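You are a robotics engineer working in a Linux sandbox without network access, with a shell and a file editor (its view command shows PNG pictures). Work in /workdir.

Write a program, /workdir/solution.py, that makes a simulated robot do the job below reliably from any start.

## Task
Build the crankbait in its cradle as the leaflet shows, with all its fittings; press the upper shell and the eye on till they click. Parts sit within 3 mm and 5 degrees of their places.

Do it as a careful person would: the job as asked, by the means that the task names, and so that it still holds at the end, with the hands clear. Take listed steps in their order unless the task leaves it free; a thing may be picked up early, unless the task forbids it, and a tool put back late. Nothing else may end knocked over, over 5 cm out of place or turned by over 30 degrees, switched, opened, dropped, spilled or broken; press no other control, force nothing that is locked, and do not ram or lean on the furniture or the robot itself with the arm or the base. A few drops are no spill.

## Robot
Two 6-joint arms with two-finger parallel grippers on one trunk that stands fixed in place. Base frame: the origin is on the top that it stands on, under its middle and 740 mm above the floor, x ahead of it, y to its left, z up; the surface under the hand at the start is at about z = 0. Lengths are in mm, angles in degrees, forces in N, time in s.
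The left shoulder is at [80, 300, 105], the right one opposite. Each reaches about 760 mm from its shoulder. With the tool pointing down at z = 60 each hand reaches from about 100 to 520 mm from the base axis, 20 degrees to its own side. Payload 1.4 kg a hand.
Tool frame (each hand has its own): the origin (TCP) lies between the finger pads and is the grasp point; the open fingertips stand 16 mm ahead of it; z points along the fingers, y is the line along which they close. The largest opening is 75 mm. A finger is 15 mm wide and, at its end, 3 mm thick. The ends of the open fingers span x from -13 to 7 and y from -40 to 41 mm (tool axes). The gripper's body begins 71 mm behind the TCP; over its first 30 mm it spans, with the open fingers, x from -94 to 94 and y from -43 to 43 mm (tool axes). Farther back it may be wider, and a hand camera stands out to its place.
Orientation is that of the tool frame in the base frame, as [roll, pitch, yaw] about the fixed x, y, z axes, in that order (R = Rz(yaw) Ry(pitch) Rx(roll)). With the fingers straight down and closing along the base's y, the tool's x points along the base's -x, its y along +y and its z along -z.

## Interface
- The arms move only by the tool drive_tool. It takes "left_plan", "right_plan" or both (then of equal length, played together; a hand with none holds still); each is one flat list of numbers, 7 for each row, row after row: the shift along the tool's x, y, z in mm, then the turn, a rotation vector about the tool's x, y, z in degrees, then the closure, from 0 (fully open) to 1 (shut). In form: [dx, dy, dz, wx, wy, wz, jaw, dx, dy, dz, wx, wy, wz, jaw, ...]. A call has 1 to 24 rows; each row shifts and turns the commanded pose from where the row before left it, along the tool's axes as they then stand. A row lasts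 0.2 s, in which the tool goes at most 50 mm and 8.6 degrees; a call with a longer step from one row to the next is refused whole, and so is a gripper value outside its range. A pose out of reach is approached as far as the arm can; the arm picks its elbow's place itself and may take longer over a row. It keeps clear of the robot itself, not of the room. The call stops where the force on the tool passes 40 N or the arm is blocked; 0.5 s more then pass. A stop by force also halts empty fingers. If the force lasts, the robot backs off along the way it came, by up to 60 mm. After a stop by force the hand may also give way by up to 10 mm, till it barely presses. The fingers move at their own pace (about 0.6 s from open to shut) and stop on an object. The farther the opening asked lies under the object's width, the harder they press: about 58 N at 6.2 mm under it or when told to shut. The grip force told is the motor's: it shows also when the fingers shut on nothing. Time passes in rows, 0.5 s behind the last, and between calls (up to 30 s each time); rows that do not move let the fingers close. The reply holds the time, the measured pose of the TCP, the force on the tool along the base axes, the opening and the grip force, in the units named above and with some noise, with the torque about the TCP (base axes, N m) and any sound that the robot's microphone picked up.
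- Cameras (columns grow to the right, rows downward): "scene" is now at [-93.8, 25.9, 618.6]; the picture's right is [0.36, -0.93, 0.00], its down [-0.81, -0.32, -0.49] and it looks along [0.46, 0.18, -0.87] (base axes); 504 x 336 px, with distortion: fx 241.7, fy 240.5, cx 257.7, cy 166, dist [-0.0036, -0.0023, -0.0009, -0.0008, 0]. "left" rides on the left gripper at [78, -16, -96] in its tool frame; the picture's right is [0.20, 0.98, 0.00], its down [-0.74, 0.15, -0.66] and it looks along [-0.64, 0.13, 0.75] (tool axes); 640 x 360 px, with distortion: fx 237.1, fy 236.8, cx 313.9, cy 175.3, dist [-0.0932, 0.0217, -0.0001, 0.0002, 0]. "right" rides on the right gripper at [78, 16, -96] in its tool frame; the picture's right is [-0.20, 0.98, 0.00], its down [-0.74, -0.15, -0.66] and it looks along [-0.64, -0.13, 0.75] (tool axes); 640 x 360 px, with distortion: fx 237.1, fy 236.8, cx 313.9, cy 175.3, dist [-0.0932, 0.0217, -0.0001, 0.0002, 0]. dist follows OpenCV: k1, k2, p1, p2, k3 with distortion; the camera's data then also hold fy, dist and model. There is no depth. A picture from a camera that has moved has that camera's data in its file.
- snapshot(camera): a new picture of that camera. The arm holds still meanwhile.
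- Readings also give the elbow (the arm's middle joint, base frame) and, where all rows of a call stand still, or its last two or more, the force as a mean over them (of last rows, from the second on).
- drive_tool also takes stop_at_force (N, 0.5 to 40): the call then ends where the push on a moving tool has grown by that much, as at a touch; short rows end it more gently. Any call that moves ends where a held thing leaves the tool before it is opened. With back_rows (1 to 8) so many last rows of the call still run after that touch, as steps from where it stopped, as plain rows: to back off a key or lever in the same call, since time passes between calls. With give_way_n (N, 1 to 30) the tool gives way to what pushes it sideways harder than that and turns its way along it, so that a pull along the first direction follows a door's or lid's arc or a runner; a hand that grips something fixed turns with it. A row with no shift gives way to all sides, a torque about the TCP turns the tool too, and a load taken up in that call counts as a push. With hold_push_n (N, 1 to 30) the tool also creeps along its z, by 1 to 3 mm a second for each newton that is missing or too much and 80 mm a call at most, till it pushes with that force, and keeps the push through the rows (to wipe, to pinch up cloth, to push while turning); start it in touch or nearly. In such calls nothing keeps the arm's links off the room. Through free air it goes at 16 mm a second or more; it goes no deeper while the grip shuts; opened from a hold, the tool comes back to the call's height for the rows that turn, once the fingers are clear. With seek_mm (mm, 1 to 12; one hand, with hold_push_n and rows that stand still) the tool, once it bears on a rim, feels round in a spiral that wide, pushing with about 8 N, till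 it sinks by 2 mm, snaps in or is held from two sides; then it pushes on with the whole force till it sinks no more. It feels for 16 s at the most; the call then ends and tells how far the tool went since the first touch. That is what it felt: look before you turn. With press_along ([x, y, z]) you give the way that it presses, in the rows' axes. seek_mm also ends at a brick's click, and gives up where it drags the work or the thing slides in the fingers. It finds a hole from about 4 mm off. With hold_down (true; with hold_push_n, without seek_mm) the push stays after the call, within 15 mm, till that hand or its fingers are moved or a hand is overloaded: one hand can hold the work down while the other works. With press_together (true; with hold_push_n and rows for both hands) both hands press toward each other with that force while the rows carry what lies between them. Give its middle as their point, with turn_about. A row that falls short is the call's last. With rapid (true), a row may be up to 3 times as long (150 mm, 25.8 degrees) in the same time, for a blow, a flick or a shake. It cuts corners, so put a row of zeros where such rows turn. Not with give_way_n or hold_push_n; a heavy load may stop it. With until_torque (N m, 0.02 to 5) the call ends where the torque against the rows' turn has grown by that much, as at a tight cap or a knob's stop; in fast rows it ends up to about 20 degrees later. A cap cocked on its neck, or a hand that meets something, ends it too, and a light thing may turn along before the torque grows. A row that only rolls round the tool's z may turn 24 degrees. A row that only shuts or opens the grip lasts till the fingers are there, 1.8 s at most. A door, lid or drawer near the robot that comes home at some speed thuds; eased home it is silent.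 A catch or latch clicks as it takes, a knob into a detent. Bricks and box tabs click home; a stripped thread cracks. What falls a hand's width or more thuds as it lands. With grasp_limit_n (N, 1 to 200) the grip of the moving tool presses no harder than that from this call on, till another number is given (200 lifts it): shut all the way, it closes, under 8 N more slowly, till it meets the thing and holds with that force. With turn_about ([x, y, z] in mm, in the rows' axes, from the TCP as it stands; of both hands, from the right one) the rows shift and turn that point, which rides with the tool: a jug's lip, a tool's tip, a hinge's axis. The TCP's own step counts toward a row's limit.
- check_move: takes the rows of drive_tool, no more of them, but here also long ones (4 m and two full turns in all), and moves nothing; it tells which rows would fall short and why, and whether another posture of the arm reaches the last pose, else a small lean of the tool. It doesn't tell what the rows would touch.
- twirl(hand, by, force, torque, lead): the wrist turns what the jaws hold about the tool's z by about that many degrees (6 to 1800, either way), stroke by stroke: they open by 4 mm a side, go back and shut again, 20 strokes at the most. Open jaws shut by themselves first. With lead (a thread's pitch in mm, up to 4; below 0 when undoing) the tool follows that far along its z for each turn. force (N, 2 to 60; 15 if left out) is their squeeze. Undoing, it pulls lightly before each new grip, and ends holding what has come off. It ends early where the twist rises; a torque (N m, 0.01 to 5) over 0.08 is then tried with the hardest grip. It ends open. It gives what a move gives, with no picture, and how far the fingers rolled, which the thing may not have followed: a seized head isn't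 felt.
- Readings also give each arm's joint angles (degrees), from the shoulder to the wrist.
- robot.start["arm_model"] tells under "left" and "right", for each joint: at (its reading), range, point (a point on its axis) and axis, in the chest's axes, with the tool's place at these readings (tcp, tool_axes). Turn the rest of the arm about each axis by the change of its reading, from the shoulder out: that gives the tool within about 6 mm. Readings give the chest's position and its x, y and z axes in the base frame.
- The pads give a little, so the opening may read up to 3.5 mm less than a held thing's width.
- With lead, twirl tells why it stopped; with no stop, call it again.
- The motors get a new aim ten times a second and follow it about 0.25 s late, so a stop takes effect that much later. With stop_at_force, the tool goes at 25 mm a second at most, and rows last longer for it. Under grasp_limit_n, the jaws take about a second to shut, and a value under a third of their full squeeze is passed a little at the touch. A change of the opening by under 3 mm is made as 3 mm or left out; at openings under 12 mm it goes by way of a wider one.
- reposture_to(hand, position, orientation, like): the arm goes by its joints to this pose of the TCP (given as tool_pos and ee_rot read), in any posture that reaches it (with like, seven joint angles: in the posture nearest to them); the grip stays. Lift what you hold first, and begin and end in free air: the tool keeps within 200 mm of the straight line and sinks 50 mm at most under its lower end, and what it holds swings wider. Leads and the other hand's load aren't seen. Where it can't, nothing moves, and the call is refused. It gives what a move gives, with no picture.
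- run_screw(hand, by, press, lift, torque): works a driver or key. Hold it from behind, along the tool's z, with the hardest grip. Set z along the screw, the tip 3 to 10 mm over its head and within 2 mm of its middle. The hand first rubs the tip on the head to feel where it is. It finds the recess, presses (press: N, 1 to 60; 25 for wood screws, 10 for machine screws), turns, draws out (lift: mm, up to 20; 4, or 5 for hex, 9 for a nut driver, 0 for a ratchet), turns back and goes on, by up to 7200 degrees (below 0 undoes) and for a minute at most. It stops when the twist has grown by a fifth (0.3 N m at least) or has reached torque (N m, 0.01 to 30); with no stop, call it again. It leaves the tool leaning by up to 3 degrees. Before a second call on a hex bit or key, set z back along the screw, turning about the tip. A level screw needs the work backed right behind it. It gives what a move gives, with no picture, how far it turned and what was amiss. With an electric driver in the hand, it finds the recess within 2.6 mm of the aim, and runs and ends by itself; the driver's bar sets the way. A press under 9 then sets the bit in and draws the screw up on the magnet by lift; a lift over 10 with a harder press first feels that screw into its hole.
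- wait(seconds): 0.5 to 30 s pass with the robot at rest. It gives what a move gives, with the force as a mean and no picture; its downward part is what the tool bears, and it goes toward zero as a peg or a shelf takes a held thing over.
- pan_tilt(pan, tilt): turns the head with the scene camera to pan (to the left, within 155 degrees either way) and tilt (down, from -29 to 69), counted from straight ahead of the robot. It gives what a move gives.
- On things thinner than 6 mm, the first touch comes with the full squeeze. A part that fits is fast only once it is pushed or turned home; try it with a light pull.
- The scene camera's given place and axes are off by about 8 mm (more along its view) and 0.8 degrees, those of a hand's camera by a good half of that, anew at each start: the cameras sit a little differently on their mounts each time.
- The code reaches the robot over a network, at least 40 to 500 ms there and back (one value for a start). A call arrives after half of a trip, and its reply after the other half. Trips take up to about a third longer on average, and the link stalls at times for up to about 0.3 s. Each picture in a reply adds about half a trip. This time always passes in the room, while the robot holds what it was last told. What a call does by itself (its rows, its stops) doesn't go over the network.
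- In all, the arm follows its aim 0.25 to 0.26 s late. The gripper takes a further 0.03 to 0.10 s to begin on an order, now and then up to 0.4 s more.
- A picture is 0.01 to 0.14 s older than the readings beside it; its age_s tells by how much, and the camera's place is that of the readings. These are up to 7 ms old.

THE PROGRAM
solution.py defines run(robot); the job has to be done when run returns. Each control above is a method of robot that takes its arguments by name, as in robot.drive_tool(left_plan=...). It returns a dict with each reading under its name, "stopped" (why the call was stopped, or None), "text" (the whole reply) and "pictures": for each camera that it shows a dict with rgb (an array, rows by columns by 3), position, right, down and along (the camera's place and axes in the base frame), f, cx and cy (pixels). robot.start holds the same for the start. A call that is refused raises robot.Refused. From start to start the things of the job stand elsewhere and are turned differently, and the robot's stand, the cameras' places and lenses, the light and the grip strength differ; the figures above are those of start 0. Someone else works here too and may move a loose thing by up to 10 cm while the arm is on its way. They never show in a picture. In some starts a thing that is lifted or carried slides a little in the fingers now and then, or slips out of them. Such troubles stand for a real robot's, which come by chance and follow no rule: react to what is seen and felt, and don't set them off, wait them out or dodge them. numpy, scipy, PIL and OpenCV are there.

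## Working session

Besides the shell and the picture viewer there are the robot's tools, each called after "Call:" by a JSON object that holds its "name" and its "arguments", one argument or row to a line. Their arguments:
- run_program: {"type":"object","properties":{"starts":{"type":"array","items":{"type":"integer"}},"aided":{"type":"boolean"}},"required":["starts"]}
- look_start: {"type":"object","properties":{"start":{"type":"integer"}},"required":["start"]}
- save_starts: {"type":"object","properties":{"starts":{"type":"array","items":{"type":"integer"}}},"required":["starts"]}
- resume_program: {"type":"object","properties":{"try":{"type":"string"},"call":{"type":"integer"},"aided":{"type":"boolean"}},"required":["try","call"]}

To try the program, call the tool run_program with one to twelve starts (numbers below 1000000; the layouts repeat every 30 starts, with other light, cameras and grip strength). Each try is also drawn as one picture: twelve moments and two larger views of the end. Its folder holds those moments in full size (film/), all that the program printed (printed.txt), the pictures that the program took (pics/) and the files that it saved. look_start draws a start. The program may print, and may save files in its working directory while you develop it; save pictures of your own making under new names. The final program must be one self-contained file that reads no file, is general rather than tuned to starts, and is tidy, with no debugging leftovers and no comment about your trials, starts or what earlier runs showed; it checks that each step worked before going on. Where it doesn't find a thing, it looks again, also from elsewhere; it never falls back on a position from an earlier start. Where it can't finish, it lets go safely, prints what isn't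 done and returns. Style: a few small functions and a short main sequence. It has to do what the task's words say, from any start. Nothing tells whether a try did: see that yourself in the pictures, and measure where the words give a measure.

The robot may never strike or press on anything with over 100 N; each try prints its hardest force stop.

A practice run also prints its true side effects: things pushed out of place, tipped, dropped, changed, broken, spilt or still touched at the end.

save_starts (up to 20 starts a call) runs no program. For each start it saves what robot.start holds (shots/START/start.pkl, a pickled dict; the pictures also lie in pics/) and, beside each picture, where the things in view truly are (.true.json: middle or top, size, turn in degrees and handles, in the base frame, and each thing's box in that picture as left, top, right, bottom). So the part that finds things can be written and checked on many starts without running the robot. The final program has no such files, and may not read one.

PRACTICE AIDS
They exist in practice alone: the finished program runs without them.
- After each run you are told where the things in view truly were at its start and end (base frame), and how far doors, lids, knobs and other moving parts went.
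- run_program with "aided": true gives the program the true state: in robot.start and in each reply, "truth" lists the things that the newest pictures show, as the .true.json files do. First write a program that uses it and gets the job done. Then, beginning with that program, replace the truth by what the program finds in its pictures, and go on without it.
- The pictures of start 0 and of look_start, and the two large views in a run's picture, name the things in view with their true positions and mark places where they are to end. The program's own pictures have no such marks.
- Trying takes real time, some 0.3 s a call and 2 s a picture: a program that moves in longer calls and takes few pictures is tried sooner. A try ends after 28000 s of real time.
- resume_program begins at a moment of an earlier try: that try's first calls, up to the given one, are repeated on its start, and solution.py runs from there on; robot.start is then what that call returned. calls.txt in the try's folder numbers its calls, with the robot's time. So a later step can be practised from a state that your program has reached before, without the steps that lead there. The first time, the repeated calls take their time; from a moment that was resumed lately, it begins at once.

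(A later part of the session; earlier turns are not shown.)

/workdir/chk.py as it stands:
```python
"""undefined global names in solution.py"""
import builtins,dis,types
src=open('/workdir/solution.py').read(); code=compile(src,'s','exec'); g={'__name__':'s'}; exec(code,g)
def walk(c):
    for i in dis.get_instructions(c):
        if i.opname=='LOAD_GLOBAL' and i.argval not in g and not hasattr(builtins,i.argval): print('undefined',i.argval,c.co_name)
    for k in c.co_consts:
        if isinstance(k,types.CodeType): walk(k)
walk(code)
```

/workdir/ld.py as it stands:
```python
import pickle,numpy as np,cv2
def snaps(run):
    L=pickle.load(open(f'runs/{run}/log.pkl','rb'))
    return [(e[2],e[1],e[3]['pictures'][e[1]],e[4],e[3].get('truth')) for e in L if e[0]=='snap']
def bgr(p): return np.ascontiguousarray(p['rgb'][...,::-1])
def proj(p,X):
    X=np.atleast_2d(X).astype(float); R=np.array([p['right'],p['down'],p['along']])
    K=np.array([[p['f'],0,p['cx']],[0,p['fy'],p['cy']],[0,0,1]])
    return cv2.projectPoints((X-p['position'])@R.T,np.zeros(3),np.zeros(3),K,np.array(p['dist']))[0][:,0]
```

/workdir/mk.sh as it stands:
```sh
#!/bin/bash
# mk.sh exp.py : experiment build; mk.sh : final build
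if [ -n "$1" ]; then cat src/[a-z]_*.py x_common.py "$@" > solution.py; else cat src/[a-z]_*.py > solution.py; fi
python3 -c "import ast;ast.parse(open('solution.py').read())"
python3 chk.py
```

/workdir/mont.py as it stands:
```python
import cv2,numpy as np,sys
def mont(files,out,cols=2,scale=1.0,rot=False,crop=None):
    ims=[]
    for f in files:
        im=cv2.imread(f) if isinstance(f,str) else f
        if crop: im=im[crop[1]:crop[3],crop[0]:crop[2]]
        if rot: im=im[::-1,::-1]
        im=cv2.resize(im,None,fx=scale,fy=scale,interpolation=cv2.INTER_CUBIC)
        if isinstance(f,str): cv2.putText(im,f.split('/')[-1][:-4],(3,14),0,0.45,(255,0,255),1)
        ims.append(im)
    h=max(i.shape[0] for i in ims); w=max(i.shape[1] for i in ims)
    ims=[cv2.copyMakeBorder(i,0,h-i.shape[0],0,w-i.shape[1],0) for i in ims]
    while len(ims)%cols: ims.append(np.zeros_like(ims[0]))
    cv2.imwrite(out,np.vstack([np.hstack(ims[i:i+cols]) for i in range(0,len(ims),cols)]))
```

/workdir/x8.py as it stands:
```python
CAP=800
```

```bash
cd /workdir && cat src/j_skills.py src/z_main.py; cat p2.py x_truth.py
```

```text
# ---------------------------------------------------------------- handling the parts

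def calibrate(arm):
    """Finds where a camera truly sits on its hand, from how the fingers show."""
    views, T = [], inv(arm.mount)
    for opening in (75, 50, 25):
        arm.set_jaws(opening)
        picture = arm.snapshot()
        picture.camera = at()
        views.append((picture, fingers(arm.opening)))
    cov = spread(4, 4, 4, .4, .4, .4)
    arm.mount = inv(fit(views, best(locate(*view, [T], cov, 14) for view in views).T, cov, prior=T).T)


def refit(bench, arm, part, reach):
    """Fits a lying part anew from where the hand is."""
    sigmas = (reach / 4, reach / 4, *((.1, .1, .1) if part.flat else (3, 3, 3)), reach / 3)
    found = locate(bench.look(arm), part.shape, [part.T], sigmas, reach)
    if found.score < SURE:
        raise Trouble(f'the {part.name} is not where it was')
    part.put(found.T, part.anchor)


def in_hand(offset, *sigmas):
    """A spread along the tool's axes and about the pads, told in the axes of what they hold."""
    J = np.array([unstep(inv(offset) @ PADS @ step(d) @ inv(PADS) @ offset) for d in .01 * np.eye(6)]).T / .01
    return J @ spread(*sigmas) @ J.T


def clamped(part, swing=0):
    """A part's pose in the tool frame as the pads allow it: slid along them or swung about them, and no more."""
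    slip = unstep(inv(PADS) @ part.offset @ part.grip.T @ PADS) * [1, 0, 1, 0, 1, 0]
    return PADS @ turn(y=swing) @ step(slip) @ inv(PADS) @ inv(part.grip.T)


def track(bench, arm):
    """Sees how a part sits in the fingers. Slugs mirror false edges, so it takes more to move them."""
    part, picture = arm.load, bench.look(arm)
    twist = 1 if part.shape is LIP else 3
    cov = in_hand(part.offset, *((.7, .7, .1, .1, .1, 1) if part.slug else (.3, .5, .3, 1, 3, twist)))
    found = fit([(picture, part.shape)], part.T, cov, (2.5, 2, 1.5), arm.T @ clamped(part))
    if found.score < .85:
        swung = [arm.T @ clamped(part, swing) for swing in range(-24, 25, 8)]
        slid = locate(picture, part.shape, swung, in_hand(part.offset, 2.5, .5, 2.5, 1, 6, twist), 10)
        found = slid if slid.score > found.score + (.25 if part.slug else .08) else found
    if found.score > (.62 if part.slug else .5):
        part.put(found.T, arm)
    return picture


def release(bench, arm):
    """Stops pushing, lets a part settle between the loosened fingers, and lifts them clear."""
    part, arm.load, opening = arm.load, None, arm.opening
    arm.play([arm.q] * 2)
    if part:
        part.put(part.T)
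        arm.set_jaws(opening + 4.5)
    arm.gape = opening + 2 * GAP
    rise(arm)


def rise(arm):
    for height in (HOVER, HOVER / 2, HOVER / 4):
        if arm.solve(at(z=height) @ arm.T)[1] > -1:
            return arm.move(at(z=height) @ arm.T, 8)


def descend(arm, T):
    """Goes down to a pose, and makes up for how far the hand lags."""
    lag = 0
    for _ in range(3):
        arm.move(at(z=-lag) @ T, 5)
        if arm.T[2, 3] - T[2, 3] < .7:
            break
        lag += min(arm.T[2, 3] - T[2, 3], 1.5)


def pick(bench, part):
    arm, grip, pose, _, _ = route(bench, part)
    part.put(pose, part.anchor)
    arm.set_jaws(grip.width + 2 * GAP)
    travel(bench, arm, at(z=HOVER) @ part.T @ grip.T)
    refit(bench, arm, part, 20)
    arm.settle(at(z=18) @ part.T @ grip.T)
    refit(bench, arm, part, 8)
    descend(arm, part.T @ grip.T)
    arm.set_jaws(0, 45)
    if not .4 * grip.width < arm.opening or abs(arm.opening - grip.width + 1.5) > (7 if part.shell else 3):
        release(bench, arm)
        raise Trouble(f'the fingers missed the {part.name}')
    bench.look(arm)
    part.offset = step(unstep(inv(arm.T) @ part.T @ grip.T) * [1, 0, 1, 0, 1, 0]) @ inv(grip.T)
    part.anchor, part.grip, part.flat, part.clicks = arm, grip, False, bench.clicks
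    arm.load, arm.gripping = part, arm.opening
    rise(arm)
    track(bench, arm)


class Seat:
    """The place that a held part goes to, and the tool poses over it."""

    def __init__(self, part, T, host=None):
        self.part, self.host, self.offset = part, host, inv(host.T) @ T if host else T

    @property
    def T(self):
        return self.host.T @ self.offset if self.host else self.offset

    def over(self, z, entry=np.eye(4)):
        return at(z=z) @ self.T @ entry @ inv(self.part.offset)

    def miss(self):
        return (self.part.T - self.T)[:3, 3]


def watch(bench, arm):
    return bench.look(arm) if arm.load.shape.colour in (GREY, BRASS) else track(bench, arm)


def hover(bench, arm, T):
    """Takes a hand over the cradle, and looks where that is."""
    travel(bench, arm, T)
    (track if arm.load else Bench.look)(bench, arm)
    if not bench.oriented:
        check_cradle(bench, arm)
        travel(bench, arm, T)


def line_up(bench, arm, seat, *place, leeway=.7):
    """Brings a held part to a place over its seat, till the camera shows it there."""
    for _ in range(4):
        arm.settle(seat.over(*place))
        watch(bench, arm)
        if norm(((seat.over(*place) - arm.T) @ seat.part.offset)[:2, 3]) < leeway:
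            break


def hook_in(bench, arm, part, seat):
    """Dips one corner of a part into its recess, pushes it into the corner there, and levels it.

    A part that has not caught slides on past its seat under that push.
    """
    entries = [step(unstep(part.hook.entry) * share) for share in (1, .7, .45)]
    entry = next((E for E in entries if arm.solve(seat.over(part.depth, E))[1] > 1), entries[-1])
    line_up(bench, arm, seat, part.depth + 3, entry, leeway=.9)
    push, dip = 2.5 * seat.T[:3, :3] @ part.hook.way - UP, seat.over(part.depth - 3.5, entry)
    arm.bear(moved(part.offset, part.hook.corner), (dip, 0 * UP, 6), (dip, push, 6), (dip, push, 2),
             (seat.over(max(part.depth - 6, 0)), push, 6), (seat.over(0), push, 4))
    watch(bench, arm)
    miss = seat.miss()
    return norm(miss[:2]) < (4 if part.shape is LIP else 2.1) and miss[2] < max(part.depth - 6, 2.6)


def work_in(bench, arm, part, seat):
    """Lowers a part into its seat with a wiggle. If it stands on the rim instead, that shows how deep it is held."""
    line_up(bench, arm, seat, part.depth + 4)
    arm.move(seat.over(part.depth - 1), 2)
    arm.wiggle(seat.over(max(part.depth - 5, part.rise - 1.5)))
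    ray = unit(seat.T[:3, 3] - watch(bench, arm).eye)
    if part.shape is EYE:
        return norm(seat.miss()[:2]) < 1.8
    if seat.miss()[2] > part.depth - 1.6:
        part.put(at(*ray * np.clip(.7 * (part.depth - seat.miss()[2]) / ray[2], -2, 2)) @ part.T, arm)
        return False
    arm.wiggle(seat.over(part.rise - 1.5))
    watch(bench, arm)
    return seat.miss()[2] < part.depth - (6 if part.spots else 4)


def insert(bench, arm, part, end):
    """Brings a held part over its seat and puts it in; false if it will not go."""
    seat = Seat(part, at(z=-part.rise) @ end, part.host)
    for _ in range(3):
        hover(bench, arm, seat.over(HOVER))
        if (hook_in if part.hook else work_in)(bench, arm, part, seat):
            release(bench, arm)
            part.doubt()
            return True
        arm.play([arm.q] * 2)
        rise(arm)
    return False


def set_down(bench, arm, part, end):
    seat = Seat(part, end)
    travel(bench, arm, seat.over(HOVER / 2))
    track(bench, arm)
    arm.settle(seat.over(5))
    track(bench, arm)
    arm.move(seat.over(-4), 1.5)
    release(bench, arm)


def lay_aside(bench, part):
    arm, _, _, end, _ = route(bench, part, aside=True)
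    set_down(bench, arm, part, end)


def press(bench, part, spot):
    """Pushes on a spot of a part with the shut fingers; true once the part has clicked."""
    x, y, z = point = moved(part.goal, [*spot, part.shape.corners[:, 2].max()])
    tools = np.array([pinch(x, y, z, z, yaw, lean) for yaw in range(0, 360, 15) for lean in range(-30, 41, 5)])
    ground = bench.ground()
    costs = np.array([effort(arm, at(z=6) @ tools, -2 * GAP, ground) + 10 * (1 + tools[:, 2, 2]) + arm.parked
                      for arm in bench.arms])
    a, k = np.unravel_index(costs.argmin(), costs.shape)
    if not np.isfinite(costs[a, k]):
        raise Trouble(f'no hand can press the {part.name}')
    arm, aim, tip = bench.arms[a], inv(part.goal) @ tools[k], moved(inv(tools[k]), point)
    arm.set_jaws(0, 30)
    hover(bench, arm, at(z=HOVER) @ part.goal @ aim)
    arm.settle(at(z=9) @ part.goal @ aim)
    bench.look(arm)
    touch = at(z=-1) @ part.goal @ aim
    for force in (17, 31):
        arm.bear(tip, (touch, 0 * UP, 6), (touch, -force * UP, 8), (touch, -force * UP, 5), (touch, 0 * UP, 5))
        if bench.clicks > part.clicks:
            break
    rise(arm)
    return bench.clicks > part.clicks


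# ---------------------------------------------------------------- the job

def recover(bench):
    """After trouble: lifts the hands clear, and keeps them from the postures in which they met it."""
    for arm in bench.arms:
        if not arm.parked and arm.T[2, 3] < 90:
            arm.snags.append(arm.q)
            with contextlib.suppress(Trouble):
                rise(arm)


def accept(bench, part):
    """Takes a part to be done. A shell is a landmark from then on."""
    part.placed = True
    if part.shell:
        bench.mark(part, part.goal)
    for arm in bench.arms:
        arm.snags.clear()


def fetch(bench, part):
    if not (part.flat and part.anchor is bench.board):
        find(bench, part)
        level_off(bench, part)
    pick(bench, part)


def place(bench, part):
    """Takes a held part to its seat, or to the mat where that cannot be done with this grip."""
    arm, _, _, end, seat = route(bench, part, part.balked)
    if seat:
        part.balked = not insert(bench, arm, part, end)
        return
    set_down(bench, arm, part, end)
    if part.balked:
        part.balked = False
        for other in bench.parts:
            if other.placed and (other is part.host or part.shape is UPPER):
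                other.doubt()


def advance(bench, part):
    """Brings a part one step nearer to being done."""
    for arm in bench.arms:
        if arm.load and arm.load is not part:
            lay_aside(bench, arm.load)
    if part.held:
        place(bench, part)
    elif part.balked or not part.inserted or not seated(bench, part):
        fetch(bench, part)
        place(bench, part)
    elif part.spots and not any(press(bench, part, spot) for spot in part.spots):
        part.balked = True
    else:
        accept(bench, part)


def assemble(bench):
    while part := next((part for part in bench.parts if not part.placed), None):
        part.tries += 1
        if part.tries > 18:
            raise Trouble(f'the {part.name} would not go in')
        try:
            advance(bench, part)
        except Trouble as trouble:
            print(f'{trouble}; trying again')
            part.flat = False
            recover(bench)


def withdraw(bench):
    """Sets down what a hand still holds, and takes both hands away."""
    for arm in bench.arms:
        with contextlib.suppress(Trouble):
            if arm.load:
                lay_aside(bench, arm.load)
        with contextlib.suppress(Trouble):
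            park(bench, arm)


def run(robot):
    bench = Bench(robot)
    try:
        for arm in bench.arms:
            calibrate(arm)
        get_bearings(bench)
        assemble(bench)
    except Trouble as trouble:
        print(f'Stopped: {trouble}. Not done:', ', '.join(part.name for part in bench.parts if not part.placed))
    withdraw(bench)
from dev import *
import time
class FakeRobot:
    def __init__(s,st): s.start=pickle.load(open(f'shots/{st}/start.pkl','rb'))
exec(open('x_truth.py').read())
def bench_of(st):
    b=Bench(FakeRobot(st)); set_truth(b,[t for v in layout(st).values() for t in v]); return b
def lean_of(T): return np.degrees(np.arcsin(T[2,0]*-1))
if __name__=='__main__':
  for st in [int(a) for a in sys.argv[1:]] or STARTS:
    b=bench_of(st); line='%2d'%st; t=time.time()
    for p in b.parts:
        if p.offset is None: line+=' %s:?'%p.name[:1]
        else:
          txt=''
          for k in range(3):
            try: arm,g,s,e,seat=route(b,p)
            except Trouble: txt+='XXX'; break
            txt+='%s%d/%d'%(arm.side[0].upper(),lean_of(s@g.T),lean_of(e@g.T))
            if seat: break
            txt+='>(%d,%d)'%tuple(e[:2,3]); p.put(at(*e[:2,3],-p.foot,yaw_of(e)))
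          line+=' %s:%s'%(p.name[:2],txt)
        p.put(p.goal,p.host)
    print(line,'%.0fs'%(time.time()-t),flush=True)
NAMES={'lower shell':'lower lure shell','upper shell':'upper lure shell','weight':'ballast weight','rattle':'rattle capsule','hanger':'hook hanger','lip':'diving lip','fin':'tail fin','eye':'lure eye'}
def set_truth(b,things):
    by={}; b.clutter=np.zeros(CELLS,np.float32); b.boards=np.zeros(CELLS//2,bool)
    for t in things:
        if not any(norm(np.subtract(t['centre'],u['centre']))<3 for u in by.get(t['name'],[])): by.setdefault(t['name'],[]).append(t)
    c=by['lure cradle'][0]; b.mark(b.cradle,at(*c['centre'][:2],0,c['yaw'])@at(-12))
    b.table=b.cradle.anchor
    c=by['lure fittings board'][0]; b.mark(b.board,at(*c['centre'][:2],0,c['yaw']))
    for p in b.parts:
        if p.on_board is not None: p.put(b.board.T@p.on_board,b.board); continue
        L=by.get(NAMES.get(p.name) or NAMES[p.name[:-2]],[])
        if not L: continue
        t=L.pop(0); c=t['centre']
        if p.slug: p.put(at(*c,t['yaw']+90)@turn(y=90 if t['tilt']>45 else 0)@at(z=-10))
        else: p.put(at(*c,t['yaw'])@at(z=4.5 if p.shape is LOWER else -7))
    g=np.stack(np.mgrid[:CELLS[0],:CELLS[1]],-1)+CORNER
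    for t in by.get('leaflet',[]):
        l=moved(inv(at(*t['centre'][:2],0,t['yaw'])),np.dstack([g,0*g[...,0]]))
        b.clutter=np.maximum(b.clutter,np.clip(3*np.minimum(210-abs(l[...,0]),l[...,1]+96),0,300)).astype(np.float32)
    for t in by.get('lure shell board',[]):
        l=moved(inv(at(*t['centre'][:2],0,t['yaw'])),np.dstack([g,0*g[...,0]]))
        b.clutter=np.maximum(b.clutter,18*((abs(l[...,0])<93)&(abs(l[...,1])<103))).astype(np.float32)
    for t in by.get('blue t-shirt',[]):
        b.clutter=np.maximum(b.clutter,np.clip(3*(115-norm(g-t['centre'][:2],axis=-1)),0,110)).astype(np.float32)
    for y in(300,-300): b.clutter=np.maximum(b.clutter,np.clip(3*(85-norm(g-(40,y),axis=-1)),0,150)).astype(np.float32)
    b.clutter=np.float32([.75*b.clutter-22,b.clutter])
```

```bash
cd /workdir && cat dev.py | head -40; sed -i '/b.table=b.cradle.anchor/d' x_truth.py; (timeout 550 python3 p2.py 2>&1 | head -40)
```

```text
import glob,pickle,sys,os
for _f in sorted(glob.glob('/workdir/src/[a-y]_*.py')): exec(compile(open(_f).read(),_f,'exec'))
from ld import snaps
from scipy.optimize import least_squares
from mont import mont
np.set_printoptions(precision=2,suppress=True,linewidth=160)
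def draw(pic,items,scale=2,crop=None,gamma=1,dots=True):
    im=(255*(pic.rgb/255)**gamma).astype(np.uint8)[...,::-1]
    im=cv2.resize(np.ascontiguousarray(im),None,fx=scale,fy=scale,interpolation=cv2.INTER_CUBIC)
    for k,(shape,T) in enumerate(items):
        _,uv,n,t=pic.edges(shape,T)
        if len(uv)==0: continue
        off,tr=find_edges(pic.image(shape.kind),uv,n,t,1.5)
        for u,o,w in zip(uv,off,tr):
            q=((u+.5)*scale-.5)
            cv2.circle(im,(int(q[0]*16),int(q[1]*16)),10,(255,80,0) if w>.3 and abs(o)<.6 else (255,0,255),-1,cv2.LINE_AA,4)
    if crop is not None:
        c,w,h=crop; im=cv2.getRectSubPix(im,(int(w*scale),int(h*scale)),(float(round(c[0]*scale)),float(round(c[1]*scale))))
    return np.ascontiguousarray(im[::-1,::-1])
def adjust(views,build,par,sig,Ts,covs,rounds=(3,2,1.5,1.5),mask=None):
    """views: list of lists of (pic,key); build(par,key)->Shape. Joint GN over poses and shape parameters."""
    par=np.array(par,float); par0=par.copy(); sig=np.array(sig,float); Ts=list(Ts); T0=list(Ts); n=len(par); free=np.nonzero(sig>0)[0]
    for reach in rounds:
        cache={}
        def sh(j,key):
            if (j,key) not in cache:
                q=par.copy()
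                if j>=0: q[j]+=.02
                cache[j,key]=build(q,key)
            return cache[j,key]
        rows=[];miss=[];tr=[]
        for i,V in enumerate(views):
            for pic,key in V:
                T=Ts[i]; pts,uv,nn,t=pic.edges(sh(-1,key),T)
                if mask is not None: k=mask(pic,pts,uv,nn); pts,uv,nn,t=pts[k],uv[k],nn[k],t[k]
                if not len(pts): continue
                o,w=find_edges(pic,uv,nn,t,reach); J=np.zeros((len(pts),len(free)+6*len(Ts)))
                for a,d in enumerate(.01*np.eye(6)): J[:,len(free)+6*i+a]=((pic.pixels(moved(T@step(d),pts))-uv)*nn).sum(1)/.01
                for a,j in enumerate(free):
                    p2=sh(j,key).edges(moved(inv(T),pic.eye))[0]; D=norm(pts[:,None]-p2[None],axis=2); k=D.argmin(1)
 0 lo:L-9/-9 we:R-34/-34 we:R40/-41>(190,0)L-14/-14 ra:L-14/-14 ra:R-19/-19 ha:L0/0 ha:L10/10 li:R-29/-29 fi:L29/30 up:L0/0 ey:R-29/-29 10s
 1 lo:L10/10 we:R45/-44 we:R-14/-14 ra:R-14/-14 ra:R-14/-14 ha:R0/0 ha:R10/10 li:R0/0 fi:R10/10 up:L-9/-9>(190,0)R-9/-9 ey:R-9/-9 26s
 2 lo:L0/0 we:L-24/-24 we:L-24/-24 ra:L-14/-14 ra:R-24/-24 ha:L0/0 ha:L10/10 li:L10/10 fi:R19/20 up:L20/20 ey:L-29/-29 2s
 3 lo:L0/0 we:R-14/-14 we:R-14/-14 ra:R-4/-4 ra:R-4/-4 ha:R0/0 ha:R10/10 li:R0/0 fi:R10/10 up:L-9/-9>(160,0)R0/0 ey:R-9/-9 17s
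 4 lo:L-9/-9>(190,0)L-9/-9 we:R-34/-34 we:R-44/-44 ra:R-44/-44 ra:L-9/-9 ha:L-19/-19 ha:L-29/-29 li:L10/10 fi:L30/30 up:L10/10>(190,0)L-9/-9 ey:R-29/-29 26s
 5 lo:L-9/-9 we:L-14/-14 we:L-14/-14 ra:L-14/-14 ra:R-14/-14>(190,0)L-14/-14 ha:R-9/-9>(190,0)L0/0 ha:R-9/-9>(190,0)L10/10 li:L20/20 fi:L29/30 up:L-9/-9 ey:R-19/-19 25s
 6 lo:R0/0 we:R-14/-14 we:R-4/-4 ra:R-9/-9 r:? ha:R0/0 ha:R-19/-19 li:R-9/-9 fi:R0/0 up:L-9/-9>(190,0)R-9/-9 ey:R-9/-9 10s
 7 lo:L-9/-9 we:R-24/-24 we:R-34/-34 ra:L-24/-24 r:? ha:R29/30 ha:R29/30 li:L-19/-19 fi:L29/30 up:L-9/-9 ey:R-19/-19 10s
 8 lo:L-9/-9 we:L-14/-14 we:R-14/-14>(190,0)L-9/-9 ra:L25/25 ra:R-35/55 ha:L0/0 ha:L10/10 li:L10/10 fi:R-9/-9>(190,0)L0/0 up:L-9/-9 ey:L-29/-29 19s
 9 lo:L-9/-9 we:R-14/-14 we:R-14/-14 ra:R-14/-14 ra:R-14/-14 ha:R10/10 ha:R10/10 li:R-9/-9 fi:R-19/-19 up:L-9/-9 ey:R-9/-9 3s
10 lo:L-9/-9>(130,90)L-9/-9 we:L-9/-9 we:L-14/-14 ra:L-29/-29 ra:L-4/-4 ha:L10/10 ha:L10/10 li:L0/0 fi:R-29/-29 up:L-9/-9 ey:L-9/-9 10s
11 lo:L-9/-9 we:L-9/-9 we:R-35/55 ra:L-14/-14 ra:R-39/-39 ha:L-9/-9 ha:R39/40 li:L10/10 fi:L20/20 up:L20/20 ey:R-19/-19 25s
12 lo:L-9/-9>(160,-30)L-9/-9 we:R-35/55 we:L-19/-19 ra:R-19/-19 r:? ha:L-19/-19 ha:R30/30 li:R10/10 fi:L20/20 up:L20/20>(160,-30)L-9/-9 ey:R-9/-9 34s
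13 lo:L-9/-9>(160,60)L-9/-9 we:R-34/-34 we:R-29/-29 ra:R-29/-29 ra:R-35/54 ha:L0/0 ha:L10/10 li:L-29/-29 fi:L20/20 up:L-9/-9 ey:L-29/-29 24s
14 lo:L-9/-9 we:L-35/55 we:R-24/-24 ra:L45/-44 r:? ha:L0/0 ha:L10/10 li:L0/0 fi:L20/20 up:L-9/-9 ey:L-19/-19 16s
15 lo:L0/0 we:R-34/-34 we:L-29/-29 ra:L-34/-34 ra:L-34/-34 ha:L0/0 ha:R-9/-9>(190,0)L-19/-19 li:L10/10 fi:R-9/-9>(190,0)L0/0 up:L-9/-9>(190,30)L0/0 ey:L-29/-29 23s
16 lo:L-19/-19 we:R-39/-39 we:R-29/-29 ra:L-14/-14 ra:R-9/-9 ha:L0/0 ha:R10/10 li:R0/0>(190,0)L-9/-9 fi:R20/20 up:L0/0 ey:L-29/-29 6s
17 lo:L-19/-19 we:R-14/-14 we:R-14/-14 ra:R-4/-4 r:? ha:R0/0 ha:R10/10 li:R0/0 fi:R10/10 up:L-9/-9 ey:R-9/-9 2s
18 l:? we:L-14/-14 we:R-24/-24 ra:L-24/-24 ra:L-19/-19 ha:L0/0 ha:L-19/-19 li:L0/0 fi:R-9/-9>(220,60)L-19/-19 up:L-9/-9 ey:R-19/-19 8s
19 lo:L-9/-9 we:R-24/-24 we:R25/25 ra:L-14/-14 ra:L-14/-14 ha:R-9/-9>(190,0)L0/0 ha:R-9/-9>(190,0)L10/10 li:R-29/-29 fi:R-9/-9>(190,0)L-9/-9 up:L-9/-9 ey:R-9/-9 19s
21 lo:L-29/-29 we:R-29/-29 we:R40/-49 ra:L-9/-9 ra:L-19/-19 ha:L-9/-9 ha:R39/40 li:L-19/-19 fi:L10/10 up:L-9/-9 ey:L-9/-9 18s
22 lo:L-9/-9 we:L-14/-14 we:L-14/-14 ra:L-19/-19 ra:L-9/-9 ha:L-9/-9 ha:L-19/-19 li:L0/0 fi:L20/20 up:L-9/-9>(130,90)L-9/-9 ey:L-9/-9 11s
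23 lo:L-9/-9 we:R-14/-14 we:R-9/-9 ra:L-14/-14 ra:R-9/-9 ha:R20/20 ha:R20/20 li:R0/0 fi:L20/20 up:L-9/-9 ey:R-9/-9 2s
24 lo:R40/40>(160,90)L-9/-9 we:L-4/-4 we:L-14/-14 ra:L-14/-14 ra:L-14/-14 ha:L0/0 ha:L10/10 li:L0/0 fi:L10/10 up:L-9/-9 ey:R-9/-9 9s
25 lo:L0/0 we:R-29/-29 we:L-19/-19 ra:L-14/-14 ra:R-9/-9 ha:L0/0 ha:L10/9 li:L10/9 fi:R-19/-19 up:L20/19 ey:L-29/-29 3s
26 lo:L-9/-9>(190,90)L-9/-9 we:L-14/-14 we:L-14/-14 ra:L-19/-19 ra:L-14/-14 ha:L0/0 ha:L10/10 li:L0/0 fi:L10/10 up:L-9/-9 ey:L-9/-9 11s
27 lo:L-9/-9 we:L-14/-14 we:R-14/-14 ra:R-9/-9 ra:R-14/-14 ha:L0/0 ha:L10/10 li:R10/10 fi:R-19/-19 up:L10/10 ey:R-19/-19 3s
28 lo:L-9/-9 we:R0/0>(190,0)R-14/-14 we:R-14/-14 ra:R-14/-14 ra:R-14/-14 ha:L-19/-19 ha:L10/10 li:L10/10 fi:R-19/-19 up:L10/10 ey:R-19/-19 11s
29 lo:L-9/-9>(190,30)L-9/-9 we:L-19/-19 we:R-29/-29 ra:L-29/-29 ra:L-14/-14 ha:L-19/-19 ha:L-29/-29 li:L10/10 fi:R-9/-9>(190,0)L-9/-9 up:L20/20 ey:R-29/-29 20s
```

```bash
cd /workdir && ./mk.sh x8.py
```

```text
(no output)
```

Call:
{"name": "run_program", "arguments": {
  "starts": [9,17],
  "aided": true
}}

```text
start 9: the program ran to its end; ended at 1235 s after 545 calls; force stops 0; side effects: none; picture: runs/021_start9/film.png
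truly, at the start (base frame, mm): lure cradle middle [290.0, 66.0, 11.0], turned -57.0 degrees; lower lure shell middle [236.0, 297.0, 10.0], turned 113.0 degrees; ballast weight middle [475.0, -212.0, 10.0], turned -122.0 degrees; rattle capsule middle [398.0, -287.0, 10.0], turned 119.0 degrees; hook hanger middle [228.0, -161.0, 23.0], turned -73.0 degrees; ballast weight middle [470.0, -274.0, 10.0], turned -154.0 degrees; rattle capsule middle [336.0, -194.0, 22.0], turned 28.0 degrees; hook hanger middle [243.0, -208.0, 23.0], turned -73.0 degrees; diving lip middle [298.0, -155.0, 26.0], turned -73.0 degrees; tail fin middle [264.0, -272.0, 23.0], turned -73.0 degrees; upper lure shell middle [427.0, 348.0, 25.0], turned -88.0 degrees; lure eye middle [330.0, -246.0, 22.0], turned -73.0 degrees; lure shell board middle [377.0, 345.0, 9.0], turned -87.0 degrees; lure fittings board middle [307.0, -206.0, 11.0], turned -73.0 degrees; blue t-shirt middle [354.0, 587.0, 30.0], its own corners (two of the hem, then the upper outer ends) [[388.0, 700.0, 3.0], [296.0, 592.0, 2.0], [311.0, 578.0, 14.0], [429.0, 626.0, 1.0]], the middle of its top edge [325.0, 524.0, 5.0], 19% lying open; leaflet middle [606.0, 44.0, 133.0], turned -90.0 degrees
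truly, at the end (base frame, mm): lure cradle middle [291.0, 66.0, 11.0], turned -57.0 degrees; lower lure shell middle [284.0, 75.0, 20.0], turned -57.0 degrees; ballast weight middle [281.0, 82.0, 23.0], turned -90.0 degrees; rattle capsule middle [306.0, 46.0, 23.0], turned 132.0 degrees; hook hanger middle [251.0, 76.0, 22.0], turned -57.0 degrees; ballast weight middle [269.0, 102.0, 23.0], turned -103.0 degrees; rattle capsule middle [295.0, 65.0, 23.0], turned 23.0 degrees; hook hanger middle [278.0, 43.0, 22.0], turned -57.0 degrees; diving lip middle [207.0, -32.0, 1.0], turned 145.0 degrees; tail fin middle [264.0, -272.0, 23.0], turned -73.0 degrees; upper lure shell middle [427.0, 348.0, 25.0], turned -88.0 degrees; lure eye middle [329.0, -246.0, 22.0], turned -73.0 degrees; lure fittings board middle [307.0, -206.0, 11.0], turned -73.0 degrees; lure shell board middle [377.0, 345.0, 9.0], turned -87.0 degrees; blue t-shirt middle [354.0, 587.0, 30.0], its own corners (two of the hem, then the upper outer ends) [[388.0, 700.0, 3.0], [296.0, 592.0, 2.0], [311.0, 578.0, 14.0], [429.0, 626.0, 1.0]], the middle of its top edge [325.0, 524.0, 5.0], 19% lying open
#55 lower shell; work- #100 weight 1; #134 weight 2; #171 rattle 1; #204 rattle 2; #237 hanger 1; #263 hanger 2; aside hook- #328 lip; hook- hook- hook- aside #383 lower shell; #387 lip; hook- hook- hook- aside #466 lower shell; #471 lip; no hand can move the lip; trying again
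Stopped: the lip would not go in. Not done: lip, fin, upper shell, eye
#545 cpu 243 rss ['340']

start 17: the program ran to its end; ended at 1173 s after 519 calls; force stops 0; side effects: none; picture: runs/021_start17/film.png
truly, at the start (base frame, mm): lure cradle middle [359.0, -131.0, 11.0], turned 6.0 degrees; lower lure shell middle [194.0, 42.0, 19.0], turned 42.0 degrees; ballast weight middle [479.0, -434.0, 22.0], turned 165.0 degrees; rattle capsule middle [455.0, -290.0, 10.0], turned -98.0 degrees; hook hanger middle [320.0, -373.0, 23.0], turned -92.0 degrees; ballast weight middle [419.0, -428.0, 22.0], turned -172.0 degrees; hook hanger middle [318.0, -423.0, 23.0], turned -92.0 degrees; diving lip middle [387.0, -390.0, 26.0], turned -92.0 degrees; tail fin middle [318.0, -490.0, 23.0], turned -92.0 degrees; upper lure shell middle [394.0, 127.0, 19.0], turned 112.0 degrees; lure eye middle [388.0, -486.0, 22.0], turned -92.0 degrees; blue t-shirt middle [354.0, 387.0, 30.0], its own corners (two of the hem, then the upper outer ends) [[388.0, 500.0, 3.0], [296.0, 392.0, 2.0], [311.0, 378.0, 14.0], [429.0, 426.0, 1.0]], the middle of its top edge [325.0, 324.0, 5.0], 19% lying open; lure fittings board middle [380.0, -441.0, 11.0], turned -92.0 degrees; lure shell board middle [300.0, 135.0, 9.0], turned -79.0 degrees; leaflet middle [617.0, -136.0, 133.0], turned -92.0 degrees; striped lure body middle [443.0, 640.0, 36.0], turned -90.0 degrees
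truly, at the end (base frame, mm): lure cradle middle [380.0, -77.0, 11.0], turned 5.0 degrees; lower lure shell middle [161.0, 1.0, 10.0], turned 88.0 degrees; hook hanger middle [187.0, -20.0, 12.0], turned 86.0 degrees; hook hanger middle [184.0, 24.0, 12.0], turned 88.0 degrees; diving lip middle [186.0, -70.0, 14.0], turned -45.0 degrees; tail fin middle [164.0, 95.0, 12.0], turned 89.0 degrees; upper lure shell middle [161.0, 1.0, 21.0], turned 88.0 degrees; lure eye middle [388.0, -486.0, 22.0], turned -92.0 degrees; blue t-shirt middle [354.0, 387.0, 30.0], its own corners (two of the hem, then the upper outer ends) [[388.0, 500.0, 3.0], [296.0, 392.0, 2.0], [311.0, 378.0, 14.0], [429.0, 426.0, 1.0]], the middle of its top edge [325.0, 324.0, 5.0], 19% lying open; lure shell board middle [300.0, 135.0, 9.0], turned -79.0 degrees; leaflet middle [617.0, -136.0, 133.0], turned -92.0 degrees; lure fittings board middle [380.0, -441.0, 11.0], turned -92.0 degrees; lure parts board middle [350.0, 670.0, 14.0], turned -90.0 degrees; striped lure body middle [443.0, 640.0, 36.0], turned -90.0 degrees
#66 lower shell; the cradle has been moved; trying again
#113 weight 1; #149 weight 2; #186 rattle 1; #225 rattle 2; #264 hanger 1; #293 hanger 2; #322 lip; #350 fin; the fin is not where it was; trying again
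aside #416 upper shell;   #467  heard: snap
pres- pres- pres- aside #508 lower shell; seat- nt, 0], 300, [arm])
  File "solution.py", line 1187, in view
    ground, options = [bench.ground()[1] + margin for margin in (10, 50)], []
                       ~~~~~~~~~~~~^^
  File "solution.py", line 996, in ground
    heights = self.solid(but=but)
  File "solution.py", line 991, in solid
    heap(heights, moved(thing.T, solid))
                        ^^^^^^^
  File "solution.py", line 878, in T
    return self.offset if self.anchor is None else self.anchor.T @ self.offset
                                                   ~~~~~~~~~~~~~~^~~~~~~~~~~~~
ValueError: matmul: Input operand 0 does not have enough dimensions (has 0, gufunc core with signature (n?,k),(k,m?)->(n?,m?) requires 1)

#519 cpu 209 rss ['370']
```

```bash
cd /workdir && cat lv.py | head -50; python3 lv.py 021_start17 440 495 | cut -c1-220 | head -90
```

```text
"""lv.py run [first_call last_call] : list looks; with v: montage of crops about the fingertips; f: full frames"""
from dev import *
SH={'cradle':CRADLE,'board':BOARD,'lower':LOWER,'upper':UPPER,'weight':WEIGHT,'rattle':RATTLE,'hanger':HANGER,'lip':LIP,'fin':FIN,'eye':EYE}
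exec(open('x_truth.py').read()); WSUNK,RSUNK,WLOOSE=WEIGHT.sunk,RATTLE.sunk,WEIGHT.loose
def load(run):
    f=open(sorted(glob.glob(f'runs/{run}*/log.pkl'),key=len)[0],'rb'); L=[]
    try:
        while True: L.append(pickle.load(f))
    except (EOFError,pickle.UnpicklingError): pass
    return L[0] if isinstance(L[0],list) else L
def pic_of(e):
    p=Picture(dict(rgb=e['rgb'] if e['rgb'].ndim==3 else cv2.imdecode(e['rgb'],1),f=e['cal'][0][0],fy=e['cal'][0][1],cx=e['cal'][1][0],cy=e['cal'][1][1],dist=e['cal'][2],right=[1,0,0],down=[0,1,0],along=[0,0,1],position=[0,0,0]),e['camera'])
    p.screens=[(fingers(e['opening']),e['tool'],1),(palm(e['opening']),e['tool'],3)]+[(SH[k.split()[0]],T,-1 if 'shell' in k else .5) for k,T in e['T'].items()]
    return p
def truth_of(e,name,near):
    n=NAMES.get(name) or NAMES.get(name[:-2]); L=[t for t in e['truth'] if t['name']==n]
    return min(L,key=lambda t:norm(t['centre']-near)) if L else None
if __name__=='__main__':
    L=load(sys.argv[1]); a,b=int(sys.argv[2]),int(sys.argv[3]); mode=sys.argv[4] if len(sys.argv)>4 else ''; ims=[]
    for e in L:
        if not a<=e['n']<=b: continue
        if e['kind']=='note': print('  >>',e['text']); continue
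        if e['kind']!='look':
            if 'c' in mode and e['kind']!='snapshot':
                r=e['r']; side='left' if 'left_plan' in e['kw'] else 'right'; print('     #%d'%e['n'],e['kind'],side,len(e['kw'].get(side+'_plan',[]))//7,'t',r['clock'],r[side+'_tool_pos'],'F',r[side+'_contact_force'],'open',r[side+'_opening'],r[side+'_grasp_force'],r['stopped'] or '')
            continue
        fits=[f for f in e['fits'] if f[0] and {'WLOOSE':'WEIGHT','WSUNK':'WEIGHT','RSUNK':'RATTLE'}.get(f[0][0],f[0][0]).lower()==e['tag'].split(' ')[0]]; txt=''
        if fits:
            f=fits[-1]; t=truth_of(e,e['tag'],f[1][:3,3]); txt='fit %s y%.1f t%.1f s%.2f n%d'%(f[1][:3,3].round(1),yaw_of(f[1]),tilt_of(f[1]),f[2],f[3])
            if t: txt+=' true %s y%d t%d'%([int(x) for x in t['centre']],t['yaw'],t['tilt'])
        if 'q' not in mode: print('#%d'%e['n'],e['tag'],e['where'],e['side'][0],'tip',moved(e['tool'],[1,0,16]).round(1),'o%.1f F%.1f'%(e['opening'],e['push']),''.join(s[0] for s in e['seen']),txt)
        if 'v' in mode or 'f' in mode:
            p=pic_of(e); last={}
            for f in e['fits']:
                if f[0] and f[2]>.2: last[f[0][0]]=f[1]
            items=[(globals()[k],T) for k,T in last.items()] if 'n' not in mode else []
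            if 'f' in mode: im=draw(p,items,1)
            else:
                c=p.pixels(fits[-1][1][:3,3]) if fits and 'p' in mode else p.pixels(moved(e['tool'],[0,0,22])); im=draw(p,items,1 if 'w' in mode else 2,(c,*((400,280) if 'w' in mode else (200,140))),.8)
            cv2.putText(im,'%d %s'%(e['n'],e['where'].split('<')[0]),(3,14),0,.5,(0,255,255),1); ims.append(im)
    if ims:
        if os.path.exists('v/a.png'): os.remove('v/a.png')
        mont(ims,'v/a.png',2 if 'f' in mode else 4 if len(ims)>6 else 3)
#441 upper shell track<watch<line_up l tip [352.8 -73.   46.4] o52.9 F-1.5 cb fit [364.1 -71.5  37.2] y7.4 t0.4 s0.83 n221 true [367, -77, 45] y6 t1
#443 upper shell track<watch<line_up l tip [352.  -73.7  46.4] o52.9 F1.1 cb fit [363.3 -72.2  37.2] y7.5 t0.5 s0.82 n222 true [367, -77, 43] y6 t1
#446 upper shell track<watch<work_in l tip [354.6 -74.1  37.4] o52.9 F-0.9 cb fit [365.9 -72.5  28.1] y7.2 t0.6 s0.81 n224 true [369, -78, 35] y6 t1
#448 upper shell track<watch<work_in l tip [354.5 -74.5  34.1] o52.9 F0.7 cb fit [366.2 -72.8  25.4] y7.3 t1.4 s0.80 n227 true [369, -78, 33] y6 t0
  >> work_in True [ 0.8 -0.6  1.2] q [  62.   38.   71.   62.  101. -112.]
#453 upper shell view<seated<g l tip [310.9   8.6  91.1] o64.9 F-0.1 cbl 
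#455 upper shell view<seated<g l tip [ 353.6 -164.9  106.8] o64.9 F-1.7 cbl fit [367.  -73.5  24.7] y6.9 t3.1 s0.82 n534 true [369, -78, 32] y6 t0
#459 upper shell view<seated<g r tip [ 459.6 -129.9   75.7] o54.8 F-0.7 cl fit [367.1 -73.5  24.6] y7.1 t1.8 s0.81 n898 true [369, -78, 32] y6 t0
  >> seated True
#463 upper shell hover<press<g r tip [369.3 -80.1  78.1] o0.0 F-1.0 c 
#465 upper shell press<g<<genexpr> r tip [367.2 -78.5  47.6] o0.0 F-0.1 c 
  >> press False (0, 0)
#471 upper shell hover<press<g r tip [329.9 -81.5  73.7] o0.0 F0.9 cl 
#473 upper shell press<g<<genexpr> r tip [328.5 -78.2  47.8] o0.0 F-0.5 cl 
  >> press False (-42, 4)
#479 upper shell hover<press<g r tip [420.8 -69.8  77.5] o0.0 F0.5 c 
#481 upper shell press<g<<genexpr> r tip [422.3 -72.9  45.6] o0.0 F-0.2 cl 
  >> press False (50, 0)
#486 upper shell view<examine<find r tip [347.5 -64.2 105.6] o0.0 F0.5 c fit [367.8 -73.2  23. ] y6.9 t4.1 s0.90 n354 true [369, -78, 31] y5 t0
#488 upper shell view<examine<find r tip [344.  -54.  108.9] o0.0 F-0.8 cb fit [366.8 -71.3  25.3] y5.1 t3.5 s0.78 n362 true [369, -78, 31] y5 t0
#491 upper shell refit<pick<fetch r tip [349.9 -73.4  65.5] o66.1 F0.2 cb fit [368.9 -73.2  23. ] y6.7 t0.5 s0.84 n349 true [369, -78, 31] y5 t0
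#493 upper shell refit<pick<fetch r tip [351.2 -74.9  41.3] o66.1 F0.3 cb fit [368.5 -72.3  23.4] y7.3 t0.9 s0.83 n288 true [369, -78, 31] y5 t0
```

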